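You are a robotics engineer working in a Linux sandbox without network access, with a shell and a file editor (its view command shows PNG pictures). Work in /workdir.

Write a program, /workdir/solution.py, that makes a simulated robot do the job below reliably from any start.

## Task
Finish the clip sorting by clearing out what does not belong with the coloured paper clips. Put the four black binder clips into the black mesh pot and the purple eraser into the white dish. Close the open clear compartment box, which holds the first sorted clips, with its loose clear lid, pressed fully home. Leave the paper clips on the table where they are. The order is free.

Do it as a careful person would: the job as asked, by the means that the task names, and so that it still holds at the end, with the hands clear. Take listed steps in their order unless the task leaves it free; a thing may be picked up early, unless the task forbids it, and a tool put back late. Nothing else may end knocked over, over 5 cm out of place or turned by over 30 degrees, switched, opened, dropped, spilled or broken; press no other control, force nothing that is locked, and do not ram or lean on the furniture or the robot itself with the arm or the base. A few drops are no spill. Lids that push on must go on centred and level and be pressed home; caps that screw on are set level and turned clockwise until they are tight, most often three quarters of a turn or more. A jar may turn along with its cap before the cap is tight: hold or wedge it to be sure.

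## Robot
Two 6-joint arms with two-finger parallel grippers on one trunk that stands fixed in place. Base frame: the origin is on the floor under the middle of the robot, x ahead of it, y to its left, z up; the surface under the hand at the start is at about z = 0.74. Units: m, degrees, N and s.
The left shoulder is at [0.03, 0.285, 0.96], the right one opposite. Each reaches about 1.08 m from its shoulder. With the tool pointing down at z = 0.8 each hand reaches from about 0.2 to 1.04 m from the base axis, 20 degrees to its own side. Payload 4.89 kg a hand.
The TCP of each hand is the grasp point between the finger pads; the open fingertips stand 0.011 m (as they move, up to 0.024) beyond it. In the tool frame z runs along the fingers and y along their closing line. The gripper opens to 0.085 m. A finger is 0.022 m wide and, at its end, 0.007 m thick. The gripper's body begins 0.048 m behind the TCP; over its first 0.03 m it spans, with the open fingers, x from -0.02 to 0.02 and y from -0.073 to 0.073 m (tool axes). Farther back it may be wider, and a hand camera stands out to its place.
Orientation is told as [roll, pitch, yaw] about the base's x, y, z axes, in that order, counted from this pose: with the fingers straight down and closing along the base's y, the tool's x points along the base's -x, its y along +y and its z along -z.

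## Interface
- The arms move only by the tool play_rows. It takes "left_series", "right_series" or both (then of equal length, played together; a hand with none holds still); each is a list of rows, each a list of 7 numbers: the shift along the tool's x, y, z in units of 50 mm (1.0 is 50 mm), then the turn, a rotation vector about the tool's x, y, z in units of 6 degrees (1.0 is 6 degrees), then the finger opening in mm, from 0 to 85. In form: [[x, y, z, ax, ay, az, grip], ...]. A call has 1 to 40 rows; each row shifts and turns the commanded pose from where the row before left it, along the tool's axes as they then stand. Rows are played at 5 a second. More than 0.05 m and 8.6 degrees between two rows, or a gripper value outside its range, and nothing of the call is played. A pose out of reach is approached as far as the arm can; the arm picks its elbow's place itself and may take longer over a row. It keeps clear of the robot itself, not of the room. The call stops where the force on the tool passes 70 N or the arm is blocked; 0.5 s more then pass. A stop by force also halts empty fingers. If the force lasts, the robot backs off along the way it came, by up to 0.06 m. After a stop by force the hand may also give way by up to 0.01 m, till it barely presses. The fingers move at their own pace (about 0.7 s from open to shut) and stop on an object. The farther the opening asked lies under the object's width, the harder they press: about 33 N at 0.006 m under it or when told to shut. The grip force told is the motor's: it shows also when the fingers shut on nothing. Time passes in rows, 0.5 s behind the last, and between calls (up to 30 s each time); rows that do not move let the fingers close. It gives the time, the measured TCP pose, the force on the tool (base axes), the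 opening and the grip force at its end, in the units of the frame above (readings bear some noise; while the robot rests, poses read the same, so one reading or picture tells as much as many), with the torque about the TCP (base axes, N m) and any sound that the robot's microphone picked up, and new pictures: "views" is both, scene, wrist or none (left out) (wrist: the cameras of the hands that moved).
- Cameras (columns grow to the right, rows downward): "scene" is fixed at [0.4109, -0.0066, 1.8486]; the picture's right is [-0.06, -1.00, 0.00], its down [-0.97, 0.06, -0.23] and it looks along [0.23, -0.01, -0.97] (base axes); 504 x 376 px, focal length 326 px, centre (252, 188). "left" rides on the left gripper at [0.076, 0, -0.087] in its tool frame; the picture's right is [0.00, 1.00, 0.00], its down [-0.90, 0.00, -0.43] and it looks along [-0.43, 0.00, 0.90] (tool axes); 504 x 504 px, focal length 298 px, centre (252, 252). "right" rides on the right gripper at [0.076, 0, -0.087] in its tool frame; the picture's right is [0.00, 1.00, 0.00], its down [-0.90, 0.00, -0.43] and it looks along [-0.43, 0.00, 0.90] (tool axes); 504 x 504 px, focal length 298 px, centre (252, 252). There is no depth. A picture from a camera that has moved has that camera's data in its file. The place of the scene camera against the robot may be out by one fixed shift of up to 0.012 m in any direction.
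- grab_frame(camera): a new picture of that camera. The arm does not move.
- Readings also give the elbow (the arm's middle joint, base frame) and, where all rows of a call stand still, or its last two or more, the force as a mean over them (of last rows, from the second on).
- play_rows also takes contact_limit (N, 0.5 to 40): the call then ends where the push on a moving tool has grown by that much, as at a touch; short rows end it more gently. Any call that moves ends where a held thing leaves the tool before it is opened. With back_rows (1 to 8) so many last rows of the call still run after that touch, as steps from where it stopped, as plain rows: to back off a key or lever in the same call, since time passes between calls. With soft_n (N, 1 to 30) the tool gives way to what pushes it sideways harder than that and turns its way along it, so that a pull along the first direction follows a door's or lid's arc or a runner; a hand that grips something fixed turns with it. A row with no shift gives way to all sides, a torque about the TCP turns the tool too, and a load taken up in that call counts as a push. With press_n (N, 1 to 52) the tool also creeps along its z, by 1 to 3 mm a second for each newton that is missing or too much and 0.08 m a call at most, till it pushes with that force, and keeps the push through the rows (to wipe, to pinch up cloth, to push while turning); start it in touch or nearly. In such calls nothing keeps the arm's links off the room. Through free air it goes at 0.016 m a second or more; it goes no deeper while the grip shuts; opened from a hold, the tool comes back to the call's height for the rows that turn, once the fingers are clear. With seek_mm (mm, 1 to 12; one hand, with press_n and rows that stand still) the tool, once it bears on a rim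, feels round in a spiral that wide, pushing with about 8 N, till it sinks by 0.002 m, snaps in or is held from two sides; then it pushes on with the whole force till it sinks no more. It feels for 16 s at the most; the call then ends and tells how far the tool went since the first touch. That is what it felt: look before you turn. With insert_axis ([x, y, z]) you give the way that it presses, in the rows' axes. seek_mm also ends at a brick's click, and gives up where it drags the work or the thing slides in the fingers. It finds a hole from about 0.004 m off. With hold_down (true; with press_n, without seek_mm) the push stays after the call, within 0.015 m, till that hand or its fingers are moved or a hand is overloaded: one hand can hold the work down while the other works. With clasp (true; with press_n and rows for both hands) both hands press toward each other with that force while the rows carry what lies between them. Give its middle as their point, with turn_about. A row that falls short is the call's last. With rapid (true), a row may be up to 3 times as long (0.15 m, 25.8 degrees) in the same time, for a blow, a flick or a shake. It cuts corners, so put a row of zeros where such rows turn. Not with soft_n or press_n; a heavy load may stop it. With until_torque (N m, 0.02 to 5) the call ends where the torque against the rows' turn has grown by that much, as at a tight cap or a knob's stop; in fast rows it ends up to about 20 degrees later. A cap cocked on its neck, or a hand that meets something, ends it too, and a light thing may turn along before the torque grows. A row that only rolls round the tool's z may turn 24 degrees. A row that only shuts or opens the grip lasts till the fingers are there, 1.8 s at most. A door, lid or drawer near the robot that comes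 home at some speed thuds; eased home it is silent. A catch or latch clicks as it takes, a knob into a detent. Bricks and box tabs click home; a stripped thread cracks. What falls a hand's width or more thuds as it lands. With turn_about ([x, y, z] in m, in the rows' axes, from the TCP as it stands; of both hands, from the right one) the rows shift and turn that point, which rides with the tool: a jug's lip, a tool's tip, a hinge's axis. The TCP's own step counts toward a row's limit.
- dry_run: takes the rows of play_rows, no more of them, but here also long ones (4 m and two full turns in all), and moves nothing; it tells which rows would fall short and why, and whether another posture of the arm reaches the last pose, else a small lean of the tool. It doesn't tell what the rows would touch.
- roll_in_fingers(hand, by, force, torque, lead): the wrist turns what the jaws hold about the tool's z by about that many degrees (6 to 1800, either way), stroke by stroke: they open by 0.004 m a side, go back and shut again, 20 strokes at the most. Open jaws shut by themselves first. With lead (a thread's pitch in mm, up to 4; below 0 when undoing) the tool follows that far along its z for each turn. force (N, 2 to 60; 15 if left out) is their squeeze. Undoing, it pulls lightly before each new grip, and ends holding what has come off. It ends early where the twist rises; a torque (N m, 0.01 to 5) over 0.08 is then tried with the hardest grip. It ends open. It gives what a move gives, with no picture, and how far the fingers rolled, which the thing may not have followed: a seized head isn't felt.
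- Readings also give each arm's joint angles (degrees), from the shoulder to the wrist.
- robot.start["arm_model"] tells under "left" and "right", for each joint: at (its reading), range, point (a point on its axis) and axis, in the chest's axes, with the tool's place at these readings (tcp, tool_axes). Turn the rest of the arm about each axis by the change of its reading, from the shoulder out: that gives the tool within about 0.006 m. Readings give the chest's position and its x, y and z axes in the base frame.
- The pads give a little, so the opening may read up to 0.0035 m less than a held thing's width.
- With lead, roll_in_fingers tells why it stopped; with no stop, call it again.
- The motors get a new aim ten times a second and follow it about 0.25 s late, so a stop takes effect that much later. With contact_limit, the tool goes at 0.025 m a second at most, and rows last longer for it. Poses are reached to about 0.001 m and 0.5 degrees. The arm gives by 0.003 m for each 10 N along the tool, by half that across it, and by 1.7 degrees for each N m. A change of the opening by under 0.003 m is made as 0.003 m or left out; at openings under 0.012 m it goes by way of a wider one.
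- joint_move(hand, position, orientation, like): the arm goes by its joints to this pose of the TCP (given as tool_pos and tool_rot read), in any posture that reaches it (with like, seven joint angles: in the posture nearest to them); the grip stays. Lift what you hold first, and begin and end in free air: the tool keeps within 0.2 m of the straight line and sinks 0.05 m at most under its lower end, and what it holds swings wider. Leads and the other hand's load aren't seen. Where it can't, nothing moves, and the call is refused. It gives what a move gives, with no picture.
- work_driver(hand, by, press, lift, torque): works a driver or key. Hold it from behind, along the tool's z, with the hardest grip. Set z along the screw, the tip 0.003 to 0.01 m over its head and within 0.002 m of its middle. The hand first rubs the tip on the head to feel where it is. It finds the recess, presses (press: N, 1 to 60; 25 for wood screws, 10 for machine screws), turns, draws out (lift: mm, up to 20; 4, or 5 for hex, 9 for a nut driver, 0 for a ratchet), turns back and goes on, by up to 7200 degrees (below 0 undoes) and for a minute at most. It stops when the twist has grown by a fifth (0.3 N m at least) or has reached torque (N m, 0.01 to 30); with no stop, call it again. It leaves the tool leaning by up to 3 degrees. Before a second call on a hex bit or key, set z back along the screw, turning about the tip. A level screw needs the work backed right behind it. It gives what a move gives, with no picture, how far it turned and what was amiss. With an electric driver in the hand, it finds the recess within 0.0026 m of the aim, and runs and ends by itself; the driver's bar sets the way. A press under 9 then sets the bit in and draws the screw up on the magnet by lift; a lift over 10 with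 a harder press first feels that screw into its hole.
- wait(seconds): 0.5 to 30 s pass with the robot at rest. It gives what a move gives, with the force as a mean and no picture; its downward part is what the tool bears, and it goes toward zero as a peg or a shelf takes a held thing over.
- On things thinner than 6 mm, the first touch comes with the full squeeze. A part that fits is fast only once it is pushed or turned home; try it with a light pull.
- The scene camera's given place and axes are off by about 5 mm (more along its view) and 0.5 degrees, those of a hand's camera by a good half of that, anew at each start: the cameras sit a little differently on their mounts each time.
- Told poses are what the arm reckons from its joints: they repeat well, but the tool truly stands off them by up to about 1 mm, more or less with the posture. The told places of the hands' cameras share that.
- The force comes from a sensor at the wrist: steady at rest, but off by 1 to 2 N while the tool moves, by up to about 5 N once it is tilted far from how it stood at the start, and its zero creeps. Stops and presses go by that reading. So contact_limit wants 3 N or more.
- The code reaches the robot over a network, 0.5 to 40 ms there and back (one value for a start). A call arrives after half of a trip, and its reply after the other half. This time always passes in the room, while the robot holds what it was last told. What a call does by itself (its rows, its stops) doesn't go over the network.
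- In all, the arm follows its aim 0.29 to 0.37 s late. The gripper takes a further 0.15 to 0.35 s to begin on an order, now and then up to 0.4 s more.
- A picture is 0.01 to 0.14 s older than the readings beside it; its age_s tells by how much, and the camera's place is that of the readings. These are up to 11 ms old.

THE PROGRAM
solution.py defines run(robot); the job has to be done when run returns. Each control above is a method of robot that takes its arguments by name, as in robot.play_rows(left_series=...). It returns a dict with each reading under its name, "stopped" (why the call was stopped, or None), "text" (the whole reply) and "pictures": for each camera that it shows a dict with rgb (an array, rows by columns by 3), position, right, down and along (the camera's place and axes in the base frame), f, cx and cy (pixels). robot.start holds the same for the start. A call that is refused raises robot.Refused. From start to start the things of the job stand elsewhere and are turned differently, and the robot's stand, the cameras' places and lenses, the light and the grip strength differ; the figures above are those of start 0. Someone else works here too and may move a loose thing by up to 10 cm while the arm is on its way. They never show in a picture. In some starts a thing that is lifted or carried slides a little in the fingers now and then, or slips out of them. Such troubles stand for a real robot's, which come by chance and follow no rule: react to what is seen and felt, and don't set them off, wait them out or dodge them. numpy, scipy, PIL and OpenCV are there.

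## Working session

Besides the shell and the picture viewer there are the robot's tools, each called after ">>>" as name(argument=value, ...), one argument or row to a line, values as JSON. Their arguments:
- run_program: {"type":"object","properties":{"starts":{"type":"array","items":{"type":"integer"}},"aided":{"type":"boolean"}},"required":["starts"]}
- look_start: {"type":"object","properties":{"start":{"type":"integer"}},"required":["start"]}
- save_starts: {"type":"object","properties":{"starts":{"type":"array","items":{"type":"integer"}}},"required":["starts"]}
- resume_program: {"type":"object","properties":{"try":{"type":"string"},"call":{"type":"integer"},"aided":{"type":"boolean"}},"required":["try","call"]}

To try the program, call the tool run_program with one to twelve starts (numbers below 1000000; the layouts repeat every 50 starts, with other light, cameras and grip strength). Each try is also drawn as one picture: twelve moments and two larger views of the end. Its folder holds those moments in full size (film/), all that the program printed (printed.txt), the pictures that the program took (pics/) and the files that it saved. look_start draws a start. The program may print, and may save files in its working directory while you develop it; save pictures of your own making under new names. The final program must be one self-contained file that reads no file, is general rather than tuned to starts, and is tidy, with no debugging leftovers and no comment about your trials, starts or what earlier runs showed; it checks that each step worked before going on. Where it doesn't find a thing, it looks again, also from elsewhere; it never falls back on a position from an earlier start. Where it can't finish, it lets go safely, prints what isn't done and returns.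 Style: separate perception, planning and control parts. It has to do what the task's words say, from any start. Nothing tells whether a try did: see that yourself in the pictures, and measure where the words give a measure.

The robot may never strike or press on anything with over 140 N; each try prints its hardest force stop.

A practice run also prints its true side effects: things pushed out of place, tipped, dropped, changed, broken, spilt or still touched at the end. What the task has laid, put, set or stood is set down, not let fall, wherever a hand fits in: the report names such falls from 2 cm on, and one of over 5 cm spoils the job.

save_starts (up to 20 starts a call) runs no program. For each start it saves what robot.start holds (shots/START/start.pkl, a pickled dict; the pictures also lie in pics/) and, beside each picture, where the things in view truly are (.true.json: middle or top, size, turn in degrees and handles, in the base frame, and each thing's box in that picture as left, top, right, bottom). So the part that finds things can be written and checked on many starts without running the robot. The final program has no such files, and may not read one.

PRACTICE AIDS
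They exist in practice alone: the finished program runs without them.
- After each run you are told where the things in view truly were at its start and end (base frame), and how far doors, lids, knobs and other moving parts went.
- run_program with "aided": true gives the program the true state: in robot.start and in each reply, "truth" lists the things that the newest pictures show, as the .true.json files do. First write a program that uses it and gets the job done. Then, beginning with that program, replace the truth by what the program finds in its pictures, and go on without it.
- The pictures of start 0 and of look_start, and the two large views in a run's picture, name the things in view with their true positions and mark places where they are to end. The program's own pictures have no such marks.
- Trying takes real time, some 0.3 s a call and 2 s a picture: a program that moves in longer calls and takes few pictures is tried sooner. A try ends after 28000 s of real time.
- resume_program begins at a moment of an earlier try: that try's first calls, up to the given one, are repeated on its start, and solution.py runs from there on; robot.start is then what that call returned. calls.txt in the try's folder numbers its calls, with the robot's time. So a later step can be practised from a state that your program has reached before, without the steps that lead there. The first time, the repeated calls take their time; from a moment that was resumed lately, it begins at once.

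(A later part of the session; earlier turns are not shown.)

```bash
cd /workdir && sed -n 520,1050p solution.py
```

```text
        for view in views:
            outline, scale = np.uint8(view.silhouette(thing.pose.apply(cue.points))), view.camera.scale(thing.pose.pos)
            ring = cv2.dilate(outline, disc(0.009 * scale)) - cv2.dilate(outline, disc(0.003 * scale))
            inside += list(getattr(view, cue.evidence)[view.clear * cv2.erode(outline, disc(0.0015 * scale)) > 0])
            around += list(getattr(view, cue.evidence)[view.clear * ring > 0])
        thing.score = min(thing.score, np.mean(inside or 0) - np.mean(around or 0) + 0.05)
    return thing


def showing(views, shape, pose, count=3):
    """The views that show most of a thing at a pose, and largest."""
    shares = np.array([sample(view.clear, view.camera.project(pose.apply(shape.points))).mean() for view in views])
    worth = shares ** 3 * [view.camera.scale(pose.pos) for view in views]
    return [views[i] for i in np.argsort(-worth)[:count] if shares[i] > 0.2 and worth[i] > 0.3 * worth.max()]


def corroborated(thing, views):
    """Scores a fit by the three views that show it best, each of which may be out by a little."""
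    if len(views) > 1 and thing.score > 0.35:
        shifts = cuboid(*[np.linspace(-0.002, 0.002, 9)] * 2, [0])
        scores = [0.4] * 3
        for view in showing(views, thing.shape, thing.pose, 6):
            fit = Thing(thing.shape, thing.pose, agreement(thing.shape, thing.pose, [view], shifts).max())
            scores.append(vetted(fit, [view]).score)
        thing.score = np.mean(sorted(scores)[-3:])
    return thing


def stencil(cue, pose):
    """What a cue looks like from straight above, as a filter for maps of the table."""
    far_above = Pose(100 * UP, np.array([[0.0, 1, 0], [1, 0, 0], [0, 0, -1]]))
    uv, weights = probes(cue, pose, Camera(far_above, 100 / CELL, np.full(2, STENCIL_REACH)), 256)
    uv = (uv + uv.mean(0)) / 2
    kernel = np.zeros((2 * STENCIL_REACH + 1,) * 2, np.float32)
    np.add.at(kernel, tuple(np.int32(uv.round()).T[::-1]), cue.weight * weights / 256)
    return blur(kernel, 0.7)


def likely_spots(shape, views, window, count):
    """The places in a window of the table where the shape's plan fits best, each with its turns, best first."""
    points, maps = MAP_POINTS[window], []
    for cue in shape.cues:
        heights = shape.lying((0, 0), 0).apply(cue.points)[:, 2]
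        level = points + UP * (0.3 * heights.min() + 0.7 * heights.max() - TABLE)
        seen = sum(view.from_above(view.clear, level) for view in views)
        maps.append(sum(view.from_above(view.clear * getattr(view, cue.evidence), level) for view in views)
                    / np.maximum(seen, 1))
    stencils = np.array([[stencil(cue, shape.lying((0, 0), yaw)) for cue in shape.cues] for yaw in shape.yaws])
    correlate = partial(cv2.filter2D, ddepth=-1, borderType=cv2.BORDER_CONSTANT)
    best = reduce(np.maximum, (sum(correlate(image, kernel=kernel) for image, kernel in zip(maps, kernels))
                               for kernels in stencils))
    peaks = np.argwhere((best == cv2.dilate(best, disc(8))) & (best > 0.02))
    peaks = peaks[np.argsort(-best[tuple(peaks.T)])[:count]]
    padded, size = np.pad(maps, [(0, 0), (STENCIL_REACH,) * 2, (STENCIL_REACH,) * 2]), stencils.shape[-1]
    fits = [(stencils * padded[:, i:i + size, j:j + size]).sum((1, 2, 3)) for i, j in peaks]
    return [(points[i, j, :2], shape.yaws[np.argsort(-fit)]) for (i, j), fit in zip(peaks, fits)]


def best_at(shape, xy, yaws, views, rest=0):
    """The best fit of a shape about a spot."""
    views = showing(views, shape, shape.lying(xy, yaws[0]))
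    shifts = cuboid(*[np.linspace(-0.009, 0.009, 13)] * 2, [0])
    rough = []
    for yaw in yaws:
        pose = shape.lying(xy, yaw, rest)
        scores = agreement(shape, pose, views, shifts)
        rough.append(Thing(shape, pose.shifted(shifts[scores.argmax()]), scores.max()))
    rough.sort(key=lambda thing: -thing.score)
    if rough[0].score < 0.5 * shape.least_score:
        return rough[0]
    return max((vetted(refine(shape, thing.pose, views, sliding(shape, 0.001)), views) for thing in rough[:2]),
               key=lambda thing: thing.score)


def best_rest(shape, xy, yaws, views):
    """The best fit about a spot; the rarer ways of lying are tried where the usual one fits only in part."""
    best = best_at(shape, xy, yaws, views)
    if 0.6 * shape.least_score < best.score < 0.85:
        others = [best_at(shape, best.xy, yaws, views, rest) for rest in range(1, len(shape.rests))]
        best = max([best, *others], key=lambda thing: thing.score + 0.05 * (thing is best))
    return best


def search(shape, views, count, near=None, reach=0.14):
    """Things of a shape in the views, best first: anywhere, or about a place."""
    window = np.s_[:, :]
    if near is not None:
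        first, last = np.int32((near - MAP_CORNER + [[-reach - 0.05], [reach + 0.05]]) / CELL).clip(0)
        window = np.s_[first[0]:last[0], first[1]:last[1]]
    found = [corroborated(best_rest(shape, xy, yaws if shape.grips else yaws[:6], views), views)
             for xy, yaws in likely_spots(shape, views, window, count)]
    distinct = []
    for thing in sorted(found, key=lambda thing: -thing.score):
        if thing.score > shape.least_score and all(thing.distance(other) > 0.02 for other in distinct):
            distinct.append(thing)
    return distinct


def propped_lids(yaw):
    """Places and axes, in the box's frame, of a lid that slopes from its rim to the table or lies on top of it.

    On top, the side that overhangs sinks until the hollow of the lid meets the rim.
    """
    x, y, _ = cuboid(np.arange(-0.099, 0.1, 0.003), np.arange(-0.081, 0.082, 0.003), [0]).T
    beyond = np.column_stack([abs(x) - BOX_LENGTH / 2, abs(y) - BOX_WIDTH / 2])
    out = beyond.max(1).clip(0)
    downhill = np.eye(3)[np.where(out > 0, beyond.argmax(1), 1)] * np.sign(np.column_stack([x, y, 0 * x]))
    reach = abs(downhill @ yawed(yaw)) @ [LID_LENGTH / 2, LID_WIDTH / 2, 0]
    sunk = LID_DEPTH / (BOX_WIDTH - abs(y).clip(0, 0.02)) * ramp(abs(y), 0.001, 0.005)
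    slope = np.where(out > 0, np.arctan2(BOX_HEIGHT - 0.001, out + reach), sunk)
    pos = np.column_stack([x, y, BOX_HEIGHT - 0.0015 - out * np.tan(slope)])
    rot = turn(slope[:, None] * np.cross(UP, downhill)) @ yawed(yaw)
    return pos[out <= reach], rot[out <= reach]


def lid_on_box(box, views):
    """The best fit of a lid that has fallen onto the box."""
    near = showing(views, BOX, box.pose, 6)
    lines = [np.tanh(3 * blur(view.clear * view.light_lines, 0.001 * view.camera.scale(box.pose.pos))) for view in near]
    corners = rectangle(0.095, 0.057, LID_HEIGHT / 2)
    outline = np.linspace(corners[:-1], corners[1:], 8, endpoint=False).reshape(-1, 3)
    rough = []
    for pos, rot in map(propped_lids, LID.yaws):
        points = box.pose.apply(outline @ rot.transpose(0, 2, 1) + pos[:, None])
        scores = sum((view.from_above(image, points).mean(1) for view, image in zip(near, lines)), np.zeros(len(pos)))
        rough += [Thing(LID, box.pose @ Pose(pos[i], rot[i]), scores[i]) for i in np.argsort(-scores)[:60]]
    rough.sort(key=lambda lid: -lid.score)
    fits = []
    while rough and len(fits) < 8:
        fits.append(refine(LID, rough[0].pose, near, np.diag([0.0015] * 3 + [0.05, 0.03, 0.03]), 0.005, 400))
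        rough = [lid for lid in rough if lid.offset(rough[0]) > 0.008]
    return corroborated(max(fits, key=lambda fit: fit.score), views)


def find_again(thing, views, others):
    """A known thing where it was, or else where it has been moved to; None if the views do not show it."""
    shape = thing.shape
    views = [view.without(*others) for view in views]
    there = showing(views, shape, thing.pose)
    stayed = max((vetted(refine(shape, thing.pose.shifted(shift), there, sliding(shape, 0.001)), there)
                  for shift in best_shifts(thing, there, np.eye(3)[:2])), key=lambda fit: fit.score)
    if stayed.score > 0.8:
        return stayed
    moved = [fit for fit in search(shape, views, 4, near=thing.xy) if fit.score > stayed.score + 0.08]
    if moved:
        return moved[0]
    return stayed if stayed.score > shape.least_score - 0.08 else None


def best_shifts(thing, views, axes, reach=0.008):
    """No shift, and the one along the given axes that makes a thing fit best."""
    steps = np.linspace(-reach, reach, 17)
    shifts = np.array(list(product(steps, repeat=len(axes)))) @ axes
    return [np.zeros(3), shifts[agreement(thing.shape, thing.pose, views, shifts).argmax()]]


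def eraser_lies_in(dish, views):
    """Whether the eraser's sleeve shows in the dish, with nothing of it to speak of beyond the rim."""
    offsets = cuboid(*[np.arange(-0.06, 0.06, 0.001)] * 2, [0])
    points = dish.pose.pos + 0.029 * UP + offsets
    inside = np.linalg.norm(offsets, axis=1) < DISH_RADIUS
    for view in showing(views, DISH, dish.pose):
        purple = view.from_above(view.clear * view.purple, points) > 0.5
        if purple[inside].sum() > max(200, 3 * purple[~inside].sum()):
            return True
    return False


def find_in_hand(load, view):
    """How a held thing sits in the fingers now: it can slide along the pads and turn between them."""
    x, y, z = view.tool.rot.T
    held = Thing(load.shape, view.tool @ load.pose)
    none = np.zeros(3)
    freedoms = np.array([[*(0.002 * x), *none], [*(0.001 * y), *none], [*(0.0007 * z), *none],
                         [*none, *(0.02 * y)], [*none, *(0.01 * z)]])
    fits = [refine(held.shape, held.pose.shifted(shift), [view], freedoms, stiffness=0.002, evaluations=250)
            for shift in best_shifts(held, [view], x[None], reach=0.012)]
    best = max(fits, key=lambda fit: fit.score)
    return Thing(load.shape, view.tool.inverse() @ best.pose, best.score)




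ROOM_CELL, ROOM_POINTS = 5 * CELL, MAP_POINTS[::5, ::5]
TALLEST = 0.44                              # nothing on the table is taken to be taller
GRAIN_BLEED = 0.035                         # how far matching grain seems to go on past the foot of a tall thing


@dataclass
class TableMap:
    """What a survey tells of the table, on a grid of ROOM_CELL."""
    room: np.ndarray            # signed distance to where tall things may stand
    bare: np.ndarray            # distance to the nearest untracked thing on the table, or to its edge

    @staticmethod
    def cells(points):
        """Grid coordinates of points, one array for each axis."""
        return np.moveaxis((points[..., :2] - MAP_CORNER) / ROOM_CELL, -1, 0)

    def unmark(self, things):
        """Leaves out what is tracked by itself."""
        free = self.bare > 0
        for *xy, radius, _ in (post for thing in things for post in thing.posts()):
            free |= np.linalg.norm(ROOM_POINTS[..., :2] - xy, axis=2) < radius + 0.012
        self.bare = ndimage.distance_transform_edt(free) * ROOM_CELL

    def bare_around(self, points):
        return ndimage.map_coordinates(self.bare, self.cells(points), order=1)

    def room_around(self, points):
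        aside = ndimage.map_coordinates(self.room, self.cells(points), order=1, mode="nearest")
        return box_distance(aside, points[..., 2] - TABLE - TALLEST)


def map_table(surveys):
    """Maps the table from each camera's views.

    Where two views agree on the grain, they see the table's top, and both lines of sight to it are free.
    So is the robot's own place in front of the table. Small gaps in between are taken for low things.
    """
    tops = np.full(ROOM_POINTS.shape[:2], np.inf)
    top_seen, plain, sightings = np.zeros((3, *tops.shape))
    shares = np.linspace(0, 1, 80)[:, None, None]
    for views in surveys:
        grains = [view.grain(1.0) for view in views]
        agreed = np.zeros((len(views), *tops.shape), bool)
        for i, j in combinations(range(len(views)), 2):
            if np.linalg.norm(views[i].camera.pose.pos - views[j].camera.pose.pos) > 0.1:
                alike = likeness(grains[i], grains[j], 7)[::5, ::5] > 0.5
                agreed[[i, j]] |= ndimage.binary_opening(alike, iterations=2)
        for view, (_, seen), sure in zip(views, grains, agreed):
            rays = (ROOM_POINTS[sure] * (1 - shares) + view.camera.pose.pos * shares).reshape(-1, 3)
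            np.minimum.at(tops, tuple(np.int32(TableMap.cells(rays).round())), rays[:, 2] - TABLE)
            marks = np.maximum.reduce([view.colourless, view.white, view.purple, view.light_lines])
            plain += (seen * (cv2.dilate(view.from_above(marks), disc(2)) < 0.6))[::5, ::5]
            sightings += seen[::5, ::5]
            top_seen += sure
    top_seen = ndimage.binary_fill_holes(ndimage.binary_closing(top_seen > 0, iterations=2))
    bare = ndimage.distance_transform_edt(top_seen & (plain > 0.5 * sightings)) * ROOM_CELL
    front = np.median(top_seen.argmax(0)[top_seen.any(0)]) if top_seen.any() else 0
    tops[:int(front) + 6] = 0
    unknown = tops > 0.25
    tall = ndimage.binary_propagation(ndimage.binary_opening(unknown, disc(6)), mask=unknown)
    room = ndimage.distance_transform_edt(~tall) - ndimage.distance_transform_edt(tall)
    return TableMap(room * ROOM_CELL - GRAIN_BLEED, bare)


# ====================================================================== planning

ROLL_LIMIT, LEAST_BEND, MOST_BEND = np.radians([171, 9, 155])
LOW_CLUTTER = 0.03              # height left free for things that are not tracked
RELAY_COST = 3.0                # what a second grasp is worth, against crowded or stretched poses
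SLIDE_COST = 4.0                # the same for drawing a thing out of a tight place first
SLIDE = 0.07                    # how far it is drawn
GRASP_SLACK = 0.016             # how much wider than a thing the fingers come down
POT_DIP = 0.024                 # how far the fingertips fit into the pot
POT_BERTH = 0.2                 # a low hand keeps this far from the pot, which someone may have moved
HOVER = 0.045                   # height of the last look before a grasp or a release
RIM = TABLE + POT_HEIGHT
OVER_RIM = RIM + 0.035          # the lowest the hand passes over the pot
ABOVE_ALL = RIM + 0.06          # from here it can go sideways whatever has happened
TRAVEL_HEIGHTS = (0, 0.1, 0.15, 0.19, 0.24, 0.34)
ALL_YAWS = np.radians(np.arange(0, 360, 7.5))


class Arm:
    """Closed-form kinematics of one arm with its elbow up, measured from the robot's own model."""

    def __init__(self, model, chest):
        point, axis = np.array(model["point"]) + chest, np.array(model["axis"])
        normal, hinge = axis[1], axis[5]
        centre = point[5] + hinge * (hinge @ (point[6] - point[5]))
        self.base = np.array([*point[0, :2], point[1, 2]])
        self.side = np.sign(self.base[1])
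        self.upper = np.linalg.norm(np.cross(point[3] - point[1], normal))
        self.fore = np.linalg.norm(np.cross(point[4] - point[3], normal))
        self.offset = normal @ (centre - point[0])
        self.wrist = abs(hinge @ (centre - point[4]))
        self.tool = np.linalg.norm(model["tcp"] + chest - centre)

    def _wrist_axes(self, pos, axis):
        centre = pos - self.tool * axis
        x, y = (centre - self.base)[:, :2].T
        heading = np.arctan2(y, x) - np.arcsin(np.clip(self.offset / np.hypot(x, y), -1, 1))
        normal = yawed(heading)[:, :, 1]
        return centre, normal, unit(np.cross(axis, normal))

    def roll(self, pos, rot):
        """Angle of the last joint."""
        hinge = self._wrist_axes(pos, rot[:, :, 2])[2]
        return np.arctan2((hinge * rot[:, :, 1]).sum(1), -(hinge * rot[:, :, 0]).sum(1))

    def rotation(self, pos, axis, roll):
        """The tool's axes, given its pointing direction and the angle of the last joint."""
        hinge = self._wrist_axes(pos, axis)[2]
        x = -np.cos(roll)[:, None] * hinge - np.sin(roll)[:, None] * np.cross(axis, hinge)
        return np.stack([x, np.cross(axis, x), axis], axis=2)

    def links(self, pos, rot):
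        """The elbow's bend (0 where out of reach) and balls that cover forearm and wrist."""
        centre, normal, hinge = self._wrist_axes(pos, rot[:, :, 2])
        inner = centre - self.wrist * hinge
        outer = inner - self.offset * normal
        span = np.linalg.norm(outer - self.base, axis=1, keepdims=True)
        line = (outer - self.base) / span
        cosine = (span[:, 0] ** 2 - self.upper ** 2 - self.fore ** 2) / (2 * self.upper * self.fore)
        along = (span ** 2 + self.upper ** 2 - self.fore ** 2) / (2 * span)
        rise = np.sqrt(np.maximum(self.upper ** 2 - along ** 2, 0))
        elbow = self.base + along * line + rise * np.cross(line, normal)
        forearm = [elbow + share * (outer - elbow) for share in (0.25, 0.5, 0.75)]
        balls = np.stack(forearm + [outer + 0.01 * self.side * normal, inner, centre], axis=1)
        return np.arccos(np.clip(cosine, -1, 1)), np.dstack([balls, np.full(balls.shape[:2], 0.05)])


@dataclass
class Space:
    """What is known of the room: the map of the table and the things on it."""
    table: TableMap
    things: list

    def without(self, *things):
        return Space(self.table, [thing for thing in self.things if thing not in things])

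    def all(self, shape):
        return [thing for thing in self.things if thing.shape is shape]

    def one(self, shape):
        return next(iter(self.all(shape)), None)

    def gap(self, balls):
        """Least distance from each set of balls to the things."""
        posts = np.array([post for thing in self.things for post in thing.posts()])
        if not len(posts):
            return np.ones(len(balls))
        aside = np.linalg.norm(balls[..., None, :2] - posts[:, :2], axis=-1) - posts[:, 2]
        above = balls[..., None, 2] - posts[:, 3]
        return (box_distance(aside, above) - balls[..., None, 3]).min((-1, -2))

    def bare_under(self, points):
        """Distance from the spot under each point to anything on the table, or to its edge."""
        spots = np.column_stack([points[:, :2], np.tile([TABLE, 0], (len(points), 1))])
        return np.minimum(self.table.bare_around(points), self.gap(spots[:, None]))


def carried(balls, pos, rot):
    """Balls given in the tool frame, at each of the poses."""
    centres = np.einsum("nij,kj->nki", rot, balls[:, :3]) + pos[:, None]
    return np.dstack([centres, np.broadcast_to(balls[:, 3], centres.shape[:2])])


def shortfall(value, wanted, scale):
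    return (np.maximum(wanted - value, 0) / scale) ** 2


def pose_cost(arm, space, pos, rot, fingers, finger_room=0.005):
    """How unwelcome each tool pose is: infinite where the arm cannot take it or would hit something.

    fingers are the balls that cover the fingers and their load; they want finger_room around them.
    """
    cost = np.full(len(pos), np.inf)
    bend, links = arm.links(pos, rot)
    some = (bend > LEAST_BEND) & (bend < MOST_BEND) & (abs(arm.roll(pos, rot)) < ROLL_LIMIT)
    if some.any():
        opening = 2 * (fingers[0, 1] - fingers[0, 3])
        rest = np.concatenate([carried(hand_balls(opening), pos[some], rot[some]), links[some]], axis=1)
        finger_gap, rest_gap = space.gap(carried(fingers, pos[some], rot[some])), space.gap(rest)
        height = (rest[..., 2] - rest[..., 3]).min(1) - TABLE
        room = (space.table.room_around(rest[..., :3]) - rest[..., 3]).min(1)
        total = (shortfall(bend[some], np.radians(30), np.radians(15))
                 + shortfall(finger_gap, finger_room, 0.6 * finger_room) + shortfall(rest_gap, 0.025, 0.01)
                 + shortfall(height, LOW_CLUTTER, 0.006)
                 + shortfall(room, 0.045, 0.018) + shortfall(room, 0.015, 0.006))
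        cost[some] = np.where((finger_gap > -0.002) & (rest_gap > 0.004) & (height > 0.015), total, np.inf)
    return cost


def stay_cost(arm, space, pos, rot, opening, hover=HOVER):
    """The cost of coming down to each pose from the look above it."""
    return np.maximum(*(pose_cost(arm, space, pos + rise * UP, rot, finger_balls(opening)) for rise in (0, hover)))


def reach_cost(arm, space, pos, rot, opening):
    """The same for an empty hand, which looks with its fingers wide open."""
    look = pose_cost(arm, space, pos + HOVER * UP, rot, finger_balls(FULL_OPENING))
    return np.maximum(stay_cost(arm, space, pos, rot, opening), look)


def upright(yaw):
    """The tool pointing down; at yaw 0 the camera is on the robot's side."""
    return yawed(yaw) @ np.diag([-1.0, 1.0, -1.0])


def leaning(yaws, leans, tips=(0.0,)):
    """Tool axes for all mixes of yaw, lean about the closing line, and tipping of that line."""
    yaw, lean, tip = np.array(list(product(yaws, leans, tips))).T
    return upright(yaw) @ turn(np.outer(tip, [1, 0, 0])) @ turn(np.outer(lean, [0, 1, 0])), lean, tip


@dataclass
class Grasp:
    arm: Arm
    pose: Pose
    width: float
    cost: float
    load: Thing                 # the thing, with its pose in the tool frame

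    @property
    def opening(self):
        return min(self.width + GRASP_SLACK, FULL_OPENING)

    @property
    def load_balls(self):
        return np.column_stack([self.load.points, np.zeros(len(self.load.points))])


def lid_grasps(arm, space, lid):
    """All ways to take the lid by its long sides, square to it, with the fingertips just above its lower edge."""
    found = []
    for off_centre, yaw in product((0, -0.02, 0.02), (0, np.pi)):
        hold = Pose(np.array([off_centre, 0, tip_reach(LID_WIDTH) + 0.001]), upright(yaw))
        pose = lid.pose @ hold
        cost = reach_cost(arm, space, pose.pos[None], pose.rot[None], LID_WIDTH + GRASP_SLACK)[0]
        found.append(Grasp(arm, pose, LID_WIDTH, cost + 100 * abs(off_centre), Thing(LID, hold.inverse())))
    return found


def grasps(arm, space, thing):
    """All ways for an arm to pinch a small thing, with the fingertips just clear of what it lies on."""
    floor, top = thing.points[:, 2].min(), thing.points[:, 2].max()
    pad = cuboid(np.linspace(-0.01, 0.01, 9), [0], np.linspace(-0.03, 0, 16))
    found = []
    for grip in thing.shape.grips:
        point, axis = thing.pose.apply(grip.point), thing.pose.rot @ grip.axis
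        if abs(axis[2]) > 0.3:
            continue
        yaw = np.arctan2(-axis[0], axis[1])
        rot, lean, tip = leaning([yaw, yaw + np.pi], np.radians(np.arange(-45, 46, 5)), np.radians([-10, 0, 10]))
        balls = carried(finger_balls(grip.width), np.zeros((len(rot), 3)), rot)
        height = max(floor + 0.003, point[2] - 0.008) - (balls[..., 2] - balls[..., 3]).min(1)
        pads = np.einsum("nij,kj->nki", rot, pad + [0, 0, tip_reach(grip.width)])
        touching = 1e-6 + (pads[..., 2] + height[:, None] < min(top, 2 * point[2] - floor))
        patch = (pads * touching[..., None]).sum(1) / touching.sum(1)[:, None]
        pos = np.column_stack([point[:2] - patch[:, :2], height])
        opening = min(grip.width + GRASP_SLACK, FULL_OPENING)
        cost = (reach_cost(arm, space, pos, rot, opening) + grip.cost
                + (lean / np.radians(30)) ** 2 + (tip * grip.width / 0.003) ** 2)
        for i in np.flatnonzero(np.isfinite(cost)):
            pose = Pose(pos[i], rot[i])
            found.append(Grasp(arm, pose, grip.width, cost[i], Thing(thing.shape, pose.inverse() @ thing.pose)))
    return found


def cheapest(pos, rot, cost):
    best = np.argmin(cost)
    return Pose(pos[best], rot[best]), cost[best]


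def into_pot(space, grasp, rots=None):
    """The tool upright with the load in the pot's mouth, as deep as the fingers fit, and its cost."""
    outline = np.vstack([grasp.load_balls, finger_balls(grasp.width + 0.005)])
    shifts = cuboid(np.arange(-0.03, 0.03, 0.001), np.arange(-0.015, 0.015, 0.001), [0])
    spread = (np.linalg.norm(outline[:, :2] - shifts[:, None, :2], axis=2) + outline[:, 3]).max(1)
    rot = upright(ALL_YAWS) if rots is None else rots
    height = POT_HEIGHT - POT_DIP + tip_reach(grasp.width)
    pos = space.one(POT).pose.pos + height * UP - rot @ shifts[spread.argmin()]
    cost = stay_cost(grasp.arm, space.without(*space.things), pos, rot, grasp.width, hover=0.06)
    return cheapest(pos, rot, cost + shortfall(POT_INNER_RADIUS - spread.min(), 0.002, 0.002)
                    + roll_change(grasp, pos, rot))


def roll_change(grasp, pos, rot):
    """A slight preference for turning the wrist little on the way."""
    before = grasp.arm.roll(grasp.pose.pos[None], grasp.pose.rot[None])
    return 0.05 * abs(grasp.arm.roll(pos, rot) - before)


def set_down(grasp, rot, xy, floor):
    """Tool places that put the middle of the load over xy with its lowest point on the floor."""
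    points = np.einsum("nij,kj->nki", rot, grasp.load.points)
    middle = (points.min(1) + points.max(1)) / 2
    return np.column_stack([xy - middle[:, :2], floor - points[..., 2].min(1)])


def over_dish(dish, balls):
    """How far each set of balls has to rise to be clear of the dish."""
    out, radius = np.linalg.norm(balls[..., :2] - dish.xy, axis=2), balls[..., 3]
    rise = TABLE + np.interp(out + radius / 2, *DISH_PROFILE) + radius - balls[..., 2]
    return np.where(out - radius < DISH_RADIUS + 0.003, rise, -np.inf).max(1)


def into_dish(space, grasp, rots=None):
    """The tool's pose with the load about level and just short of resting in the dish, and its cost."""
    dish = space.one(DISH)
    rot = leaning(ALL_YAWS, np.radians(np.arange(-60, 21, 5)))[0] if rots is None else rots
    slope = np.arcsin(abs((rot @ grasp.load.pose.rot)[:, 2, 0]).clip(0, 1))
    level = slope <= max(np.radians(25), slope.min())
    rot, slope = rot[level], slope[level]
    pos = set_down(grasp, rot, dish.xy, TABLE)
    pos += np.outer(over_dish(dish, carried(grasp.load_balls, pos, rot)), UP)
    hand = np.vstack([finger_balls(grasp.width + 0.006), hand_balls(grasp.width + 0.006)])
    fall = (over_dish(dish, carried(hand, pos, rot)) + 0.002).clip(0)
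    pos += np.outer(fall, UP)
    return cheapest(pos, rot, stay_cost(grasp.arm, space.without(dish), pos, rot, grasp.width) + (fall / 0.007) ** 2
                    + (slope / np.radians(12)) ** 2 + roll_change(grasp, pos, rot))


def onto_box(space, grasp, rots=None):
    """The tool's pose with the lid home on the box, turned as little as need be, and its cost."""
    box = space.one(BOX)
    homes = [box.pose @ Pose(LID_HOME * UP, yawed(yaw)) @ grasp.load.pose.inverse() for yaw in (0, np.pi)]
    pos, rot = np.array([home.pos for home in homes]), np.array([home.rot for home in homes])
    before = grasp.pose.rot if rots is None else rots[0]
    turning = [2 * angle_between(before, home.rot) for home in homes]
    return cheapest(pos, rot, stay_cost(grasp.arm, space.without(box), pos, rot, grasp.opening) + turning)


def at_corner(home, corner, dip, outward, height):
    """The lid off its home: one corner (a pair of signs) dipped by a share, shifted toward it, and raised."""
    pivot = np.array([*(corner * [BOX_LENGTH / 2, BOX_WIDTH / 2]), LID_DEPTH])
    rot = turn(dip * np.radians([-5.5 * corner[1], 3 * corner[0], 0]))
    return home @ Pose(pivot - rot @ pivot + [*(outward * corner), height], rot)


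def onto_table(space, grasp, spot):
    """The tool's pose with the load lying at a spot, and its cost. Small things are best left pointing ahead."""
    rot = yawed(ALL_YAWS) @ grasp.load.shape.settled(grasp.pose @ grasp.load.pose).rot @ grasp.load.pose.rot.T
    pos = set_down(grasp, rot, spot, TABLE)
    across = abs((rot @ grasp.load.pose.rot)[:, 1, 0]) * (grasp.load.shape is not LID)
    return cheapest(pos, rot, stay_cost(grasp.arm, space, pos, rot, grasp.opening) + roll_change(grasp, pos, rot)
                    + 0.5 * across)
```

```bash
cd /workdir && sed -n 1050,1400p solution.py
```

```text
def free_spot(arms, space, near):
    """A bare place on the table that all the arms reach with ease, as close to a point as may be."""
    pos = MAP_POINTS[::10, ::10].reshape(-1, 3) + 0.025 * UP
    pos = pos[space.bare_under(pos) > 0.03]
    if not len(pos):
        return None
    cost = shortfall(space.bare_under(pos), 0.07, 0.012) + 4 * np.linalg.norm(pos[:, :2] - near, axis=1)
    for arm in arms:
        cost += stay_cost(arm, space, pos, upright(np.zeros(len(pos))), FULL_OPENING)
    return pos[cost.argmin(), :2] if np.isfinite(cost.min()) else None


@dataclass
class Plan:
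    grasp: Grasp = None
    cost: float = np.inf
    relay_spot: np.ndarray = None       # where the thing is set down for a new grasp, if it has to be
    slide: np.ndarray = None            # the shift by which it is drawn under the shut fingers, if it has to be


def best_plan(options, deliver):
    best = Plan()
    for grasp in sorted(options, key=lambda grasp: grasp.cost):
        if grasp.cost >= best.cost:
            break
        best = min(best, Plan(grasp, grasp.cost + deliver(grasp)[1]), key=lambda plan: plan.cost)
    return best


def plan_transfer(arms, space, thing, deliver, may_relay=True):
    """The best way to take a thing to its goal: with one grasp, or with two by way of a free spot."""
    space = space.without(thing)
    propped = thing.shape is LID and thing.pose.pos[2] > TABLE + 0.003
    around = space.without(*space.all(BOX)) if propped else space
    options = [grasp for arm in arms for grasp in (lid_grasps if thing.shape is LID else grasps)(arm, around, thing)]
    direct = Plan() if propped else best_plan(options, lambda grasp: deliver(space, grasp))
    spot = free_spot(arms, space, thing.xy) if may_relay and direct.cost > RELAY_COST else None
    if spot is None:
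        return direct
    first = best_plan(options, lambda grasp: onto_table(space, grasp, spot))
    if first.cost + RELAY_COST >= direct.cost:
        return direct
    laid = Thing(thing.shape, onto_table(space, first.grasp, spot)[0] @ first.grasp.load.pose)
    total = first.cost + RELAY_COST + plan_transfer(arms, space, laid, deliver, may_relay=False).cost
    return Plan(first.grasp, total, spot) if total < direct.cost else direct


def slide_shifts(space, thing):
    """The shift to each of six sides that best draws a thing onto bare table, and how crowded it is there."""
    shifts = SLIDE * yawed(ALL_YAWS)[:, :, 0]
    shares = np.linspace(0, 1, 6)[:, None]
    tracks = np.pad(shares[..., None] * shifts, ((0, 0), (0, 0), (0, 1)))[:, :, None]
    gaps = [space.gap(np.pad(thing.points, ((0, 0), (0, 1))) + track) for track in tracks]
    posts = np.array(thing.posts())
    bare = (space.table.bare_around(posts + tracks) - posts[:, 2]).min(2)
    crowding = (shortfall(np.min(gaps, axis=0), np.minimum(gaps[0], 0.01), 0.001) + shortfall(gaps[-1], 0.06, 0.03)
                + shortfall(bare, np.minimum(0.06 * shares, 0.03), 0.004).max(0))
    sides = np.split(np.arange(len(shifts)), 6)
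    best = [side[np.argmin(crowding[side] + 0.01 * abs(side - side.mean()))] for side in sides]
    return list(zip(shifts[best], crowding[best]))


def plan_slides(arms, space, thing):
    """Ways to draw a thing over the table, with the tips of the shut fingers on top of it."""
    rot, lean, tip = leaning(ALL_YAWS[::2], np.radians(np.arange(-45, 46, 9)), np.radians([-20, 0, 20]))
    tips = carried(finger_balls(0.0), np.zeros((len(rot), 3)), rot)
    lowest = tips[..., 2:3] < tips[..., 2:3].min(1, keepdims=True) + 0.001
    touch = (tips[..., :3] * lowest).sum(1) / lowest.sum(1) - 0.004 * UP
    pos = np.array([*thing.xy, thing.points[:, 2].max()]) - touch
    slant = (lean ** 2 + 2 * tip ** 2) / np.radians(40) ** 2
    plans = []
    for arm in arms:
        at_start = reach_cost(arm, space, pos, rot, 0.0)
        for shift, crowding in slide_shifts(space, thing):
            at_end = stay_cost(arm, space, pos + shift, rot, 0.0)
            pose, cost = cheapest(pos, rot, np.maximum(at_start, at_end) + slant + crowding)
            grasp = Grasp(arm, pose, 0.0, cost, Thing(thing.shape, pose.inverse() @ thing.pose))
            plans.append(Plan(grasp, cost + SLIDE_COST, slide=shift))
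    return plans


def plan_pick(arms, space, thing, deliver):
    """What to do first with a thing: take it as it lies, or draw it to where it is taken more easily."""
    best, around = plan_transfer(arms, space, thing, deliver), space.without(thing)
    slides = plan_slides(arms, around, thing) if best.cost > SLIDE_COST else []
    for plan in sorted(slides, key=lambda plan: plan.cost):
        if plan.cost < best.cost:
            plan.cost += plan_transfer(arms, around, Thing(thing.shape, thing.pose.shifted(plan.slide)), deliver).cost
            best = min(best, plan, key=lambda plan: plan.cost)
    return best


def between(arm, start, goal, shares):
    """Places and axes on the way between two poses. The wrist rolls the way that stays within its range."""
    pos, rot = np.array([start.pos, goal.pos]), np.array([start.rot, goal.rot])
    mix = np.column_stack([1 - shares, shares])
    return mix @ pos, arm.rotation(mix @ pos, unit(mix @ rot[:, :, 2]), mix @ arm.roll(pos, rot))


def path_cost(arm, space, keys, fingers, loaded):
    """Short paths are preferred, well clear of the pot; loads are carried low, over bare table."""
    shares = np.linspace(0.1, 1, 10)
    pos, rot = map(np.concatenate, zip(*(between(arm, a, b, shares) for a, b in zip(keys, keys[1:]))))
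    crowding = pose_cost(arm, space, pos, rot, fingers, finger_room=0.018).clip(0, 1000)
    rate = np.full(len(pos), 3.0)
    start = keys[0].pos
    for pot in space.all(POT):
        berth = POT_BERTH if start[2] > RIM else min(POT_BERTH, np.linalg.norm(start[:2] - pot.xy) - 0.001)
        rate += 20 * (np.linalg.norm(pos[:, :2] - pot.xy, axis=1) < berth) * (pos[:, 2] < OVER_RIM)
    if loaded:
        rate += 20 * shortfall(space.bare_under(pos).clip(0), 0.04, 0.04) + 15 * (pos[:, 2] - TABLE)
    steps = np.diff(pos, axis=0, prepend=start[None]) * [1, 1, 0.3]
    return crowding.max() + crowding.mean() + rate @ np.linalg.norm(steps, axis=1)


def plan_path(arm, space, start, goal, opening, grasp=None):
    """Poses that lead to a goal: straight, or by two points between which the wrist turns."""
    fingers = np.vstack([finger_balls(opening)] + ([grasp.load_balls] if grasp else []))
    line = (goal.pos - start.pos) * [1, 1, 0]
    aside = np.cross(UP, line) / (np.linalg.norm(line) + 0.01)
    inward = unit((arm.base * [1, 0, 0] - start.pos - line / 2) * [1, 1, 0])
    detours = [k * aside for k in (0, -0.08, 0.08, -0.16, 0.16)] + [0.1 * inward, 0.2 * inward]
    ends = np.array([start.pos, goal.pos])
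    rots = np.array([start.rot, goal.rot])
    rolls = arm.roll(ends, rots)
    paths = [[start, goal]]
    profiles = [(shares, (height, height)) for shares, height in product([(0, 1), (0.3, 0.7)], TRAVEL_HEIGHTS)]
    profiles += [((share, share + 0.12), (0, goal.pos[2] - TABLE)) for share in (0.3, 0.5)]
    for (shares, heights), detour in product(profiles, detours):
        vias = start.pos + np.outer(shares, line) + detour
        vias[:, 2] = np.maximum(TABLE + np.array(heights), ends[:, 2].min())
        paths.append([start, *map(Pose, vias, arm.rotation(vias, rots[:, :, 2], rolls)), goal])
    return min(paths, key=lambda keys: path_cost(arm, space, keys, fingers, grasp is not None))[1:]


def timed(arm, start, goal, longest_shift, widest_turn):
    """Poses, one for each row, that ease from start to goal."""
    rot = between(arm, start, goal, np.linspace(0, 1, 13))[1]
    swing = 12 * max(angle_between(a, b) for a, b in zip(rot, rot[1:]))
    count = int(np.ceil(1.5 * max(np.linalg.norm(goal.pos - start.pos) / longest_shift, swing / widest_turn, 1e-3)))
    time = np.arange(1, count + 1) / count
    return [Pose(*pose) for pose in zip(*between(arm, start, goal, time ** 2 * (3 - 2 * time)))]


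def beside_pot(space, goal):
    """Whether a pose lies under the pot's rim and within its berth."""
    return goal.pos[2] < RIM and any(np.linalg.norm(goal.pos[:2] - pot.xy) < POT_BERTH for pot in space.all(POT))


def lookout(arm, space, goal):
    """A pose over a goal from which the camera sees as much as may be of what the hand will come down on."""
    pos = np.array([[*goal.pos[:2], ABOVE_ALL], [*goal.apply([0.04, 0, 0])[:2], ABOVE_ALL + 0.03]])
    rot = np.array([goal.rot, goal.rot])
    return cheapest(pos, rot, pose_cost(arm, space, pos, rot, finger_balls(FULL_OPENING)) + [1, 0])[0]


def overview(x, y, height, yaw=0.0, lean=0.0):
    return Pose(np.array([x, y, TABLE + height]), upright(np.radians(yaw)) @ turn([0, np.radians(lean), 0]))


def survey_poses(side, round_):
    """Poses from which one hand sees its half of the table from all sides; they differ from round to round."""
    ahead, inward = [(0, 0), (0.03, 0.06), (-0.04, 0.03)][round_ % 3]
    wide = [overview(0.40, 0.36 * side, 0.48), overview(0.56, 0.32 * side, 0.48)]
    close = [(0.62, 0.13, 0.34, 0, 0), (0.79, 0.11, 0.34, 0, 0), (0.84, 0.11, 0.34, 0, -15),
             (0.72, 0.11, 0.36, 90, 0), (0.54, 0.14, 0.24, -80, 0), (0.43, 0.16, 0.34, 0, 0)]
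    return wide + [overview(x + ahead, (y - inward) * side, height, yaw * side, lean)
                   for x, y, height, yaw, lean in close]


def parked(side):
    return overview(0.34, 0.42 * side, 0.46)


# ======================================================================= control

ROW_TIME, ROW_SHIFT, ROW_TURN, MOST_ROWS = 0.2, 0.05, np.radians(6), 40
FREE_SPEED, CARRY_SPEED, NEAR_SPEED = 0.22, 0.14, 0.06
TURN_SPEED = np.radians(38)


class Setback(Exception):
    """A step did not work out; the job has to look again and try anew."""


class Hand:
    """One arm with its gripper and its camera."""

    def __init__(self, robot, name):
        self.robot, self.name = robot, name
        self.arm = Arm(robot.start["arm_model"][name], np.array(robot.start["chest position"]))
        self.reading = robot.start
        self.aim = self.pose                # the commanded pose, from which rows go on
        self.opening = FULL_OPENING         # as asked
        self.grasp = None                   # while it holds something
        self.mount_error = np.zeros(6)
        self.snapped = False                # whether a snap was heard while it pressed on something

    def read(self, quantity):
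        return np.array(self.reading[f"{self.name}_{quantity}"], float)

    @property
    def pose(self):
        rot = Rotation.from_euler("xyz", self.read("tool_rot"), degrees=True).as_matrix()
        return Pose(self.read("tool_pos"), rot @ upright(0.0))

    @property
    def width(self):
        return float(self.read("gripper_width"))

    @property
    def load(self):
        """The held thing where it is now."""
        return Thing(self.grasp.load.shape, self.pose @ self.grasp.load.pose)

    @property
    def lost_load(self):
        """Whether the fingers have closed past the width of what they held."""
        return self.grasp is not None and self.width < self.grasp.width - 0.005

    def miss(self, goal):
        return np.linalg.norm(self.pose.pos - goal.pos) + 0.05 * angle_between(self.pose.rot, goal.rot)

    def _call(self, control, **arguments):
        try:
            return control(**arguments)
        except self.robot.Refused as refusal:
            raise Setback(f"the robot refused a call: {refusal}") from refusal

    def look(self):
        picture = self._call(self.robot.grab_frame, camera=self.name)["pictures"][self.name]
        return View(picture, self.pose, self.width).corrected(self.mount_error)

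    def _play(self, steps, **options):
        """Plays steps given in the tool's own frame, and tells whether they all ran."""
        rows = [[*(step.pos / ROW_SHIFT).tolist(), *(Rotation.from_matrix(step.rot).as_rotvec() / ROW_TURN).tolist(),
                 1000 * float(self.opening)] for step in steps]
        for first in range(0, len(rows), MOST_ROWS):
            series = {f"{self.name}_series": rows[first:first + MOST_ROWS]}
            self.reading = self._call(self.robot.play_rows, **series, **options)
            self.aim = reduce(Pose.__matmul__, steps[first:first + MOST_ROWS], self.aim)
            if self.reading["stopped"] or "press_n" in options or self.miss(self.aim) > 0.003:
                self.aim = self.pose
            if options:
                self.snapped |= bool(re.search(r"^heard.*snap", self.reading["text"], re.MULTILINE))
            if self.lost_load:
                raise Setback(f"the {self.grasp.load.shape.name} slipped from the fingers")
            if self.reading["stopped"]:
                return False
        return True

    def _steps(self, goals, speed):
        poses = [self.aim]
        for goal in goals:
            poses += timed(self.arm, poses[-1], goal, speed * ROW_TIME, TURN_SPEED * ROW_TIME)
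        return [before.inverse() @ after for before, after in zip(poses, poses[1:])]

    def move(self, *goals, speed=NEAR_SPEED, tolerance=0.002):
        """Goes through the poses and makes sure that it has come to the last."""
        for _ in range(3):
            if not self._play(self._steps(goals, speed)):
                raise Setback(f"the {self.name} arm was stopped: {self.reading['stopped']}")
            if not tolerance < self.miss(goals[-1]) < 0.03:
                break
            self.aim, goals, speed = self.pose, goals[-1:], NEAR_SPEED
        if self.miss(goals[-1]) > tolerance + 0.004:
            raise Setback(f"the {self.name} arm fell short of its pose")

    def rise(self, height, speed=NEAR_SPEED):
        self.move(self.pose.raised(height), speed=speed, tolerance=0.006)

    def feel(self, goal, force=4.0, speed=0.025):
        """Creeps toward a pose, and tells whether it touched something on the way."""
        return not self._play(self._steps([goal], speed), contact_limit=force)

    def press(self, force):
        """Pushes along the fingers."""
        self._play([STILL] * 6, press_n=force)

    def set_opening(self, opening):
        self.opening = np.clip(opening, 0, FULL_OPENING)
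        self._play([STILL] * 2)

    def close_on(self, grasp):
        """Shuts the fingers, and tells whether they stopped at the width of the thing."""
        self.set_opening(grasp.width - 0.009)
        if abs(self.width - grasp.width) < 0.0035:
            self.grasp = grasp
        return self.grasp is not None

    def let_go(self, spread):
        self.grasp = None
        self.set_opening(self.width + spread)


# =========================================================================== job

MOST_STEPS, MOST_SETBACKS, MOST_SEARCHES = 36, 6, 3
SURE_CLIP, SURE_LID = 0.76, 0.85        # scores from which a fit is believed without more ado


class Job:
    """Looks, takes the next step that is open, and looks again after every setback."""

    def __init__(self, robot):
        self.hands = [Hand(robot, "left"), Hand(robot, "right")]
        self.space = None
        self.surveys = 0
        self.lookalikes = None          # what resembles a clip but is none
        self.eraser_in_dish = False
        self.clips_out = CLIP_COUNT     # how many are not yet in the pot
        self.setbacks = {LID: 0, CLIP: 0, ERASER: 0}

    @property
    def lid_home(self):
        return any(hand.snapped for hand in self.hands)

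    # ------------------------------------------------------------------ looking

    def survey(self):
        """Both hands look the table over, and all that is known of it is worked out anew."""
        self.surveys += 1
        surveys = []
        for hand in self.hands:
            self.use(hand)
            first, *others = survey_poses(hand.arm.side, self.surveys - 1)
            self.withdraw(hand, first)
            views = [hand.look()]
            for pose in others:
                hand.move(pose, speed=FREE_SPEED, tolerance=0.01)
                views.append(hand.look())
            if not hand.mount_error.any():
                hand.mount_error = mount_error(views[2:])
            surveys.append([view.corrected(hand.mount_error) for view in views])
        self.space = Space(map_table(surveys), [])
        self.take_stock([view for views in surveys for view in views])
        self.space.table.unmark(self.space.things)

    def take_stock(self, views):
        things = self.space.things
        for shape, count in ((POT, 4), (DISH, 4), (BOX, 8)):
            things += self.candidates(shape, views, count)[:1]
        self.eraser_in_dish = any(eraser_lies_in(dish, views) for dish in self.space.all(DISH))
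        if not self.eraser_in_dish:
            things += self.candidates(ERASER, views, 4)[:1]
        if not self.lid_home:
            things += self.lids(views)[:1]
        opaque = [thing for thing in things if thing.shape in (POT, DISH, ERASER)]
        clips = self.candidates(CLIP, [view.without(*opaque) for view in views], 14)
```

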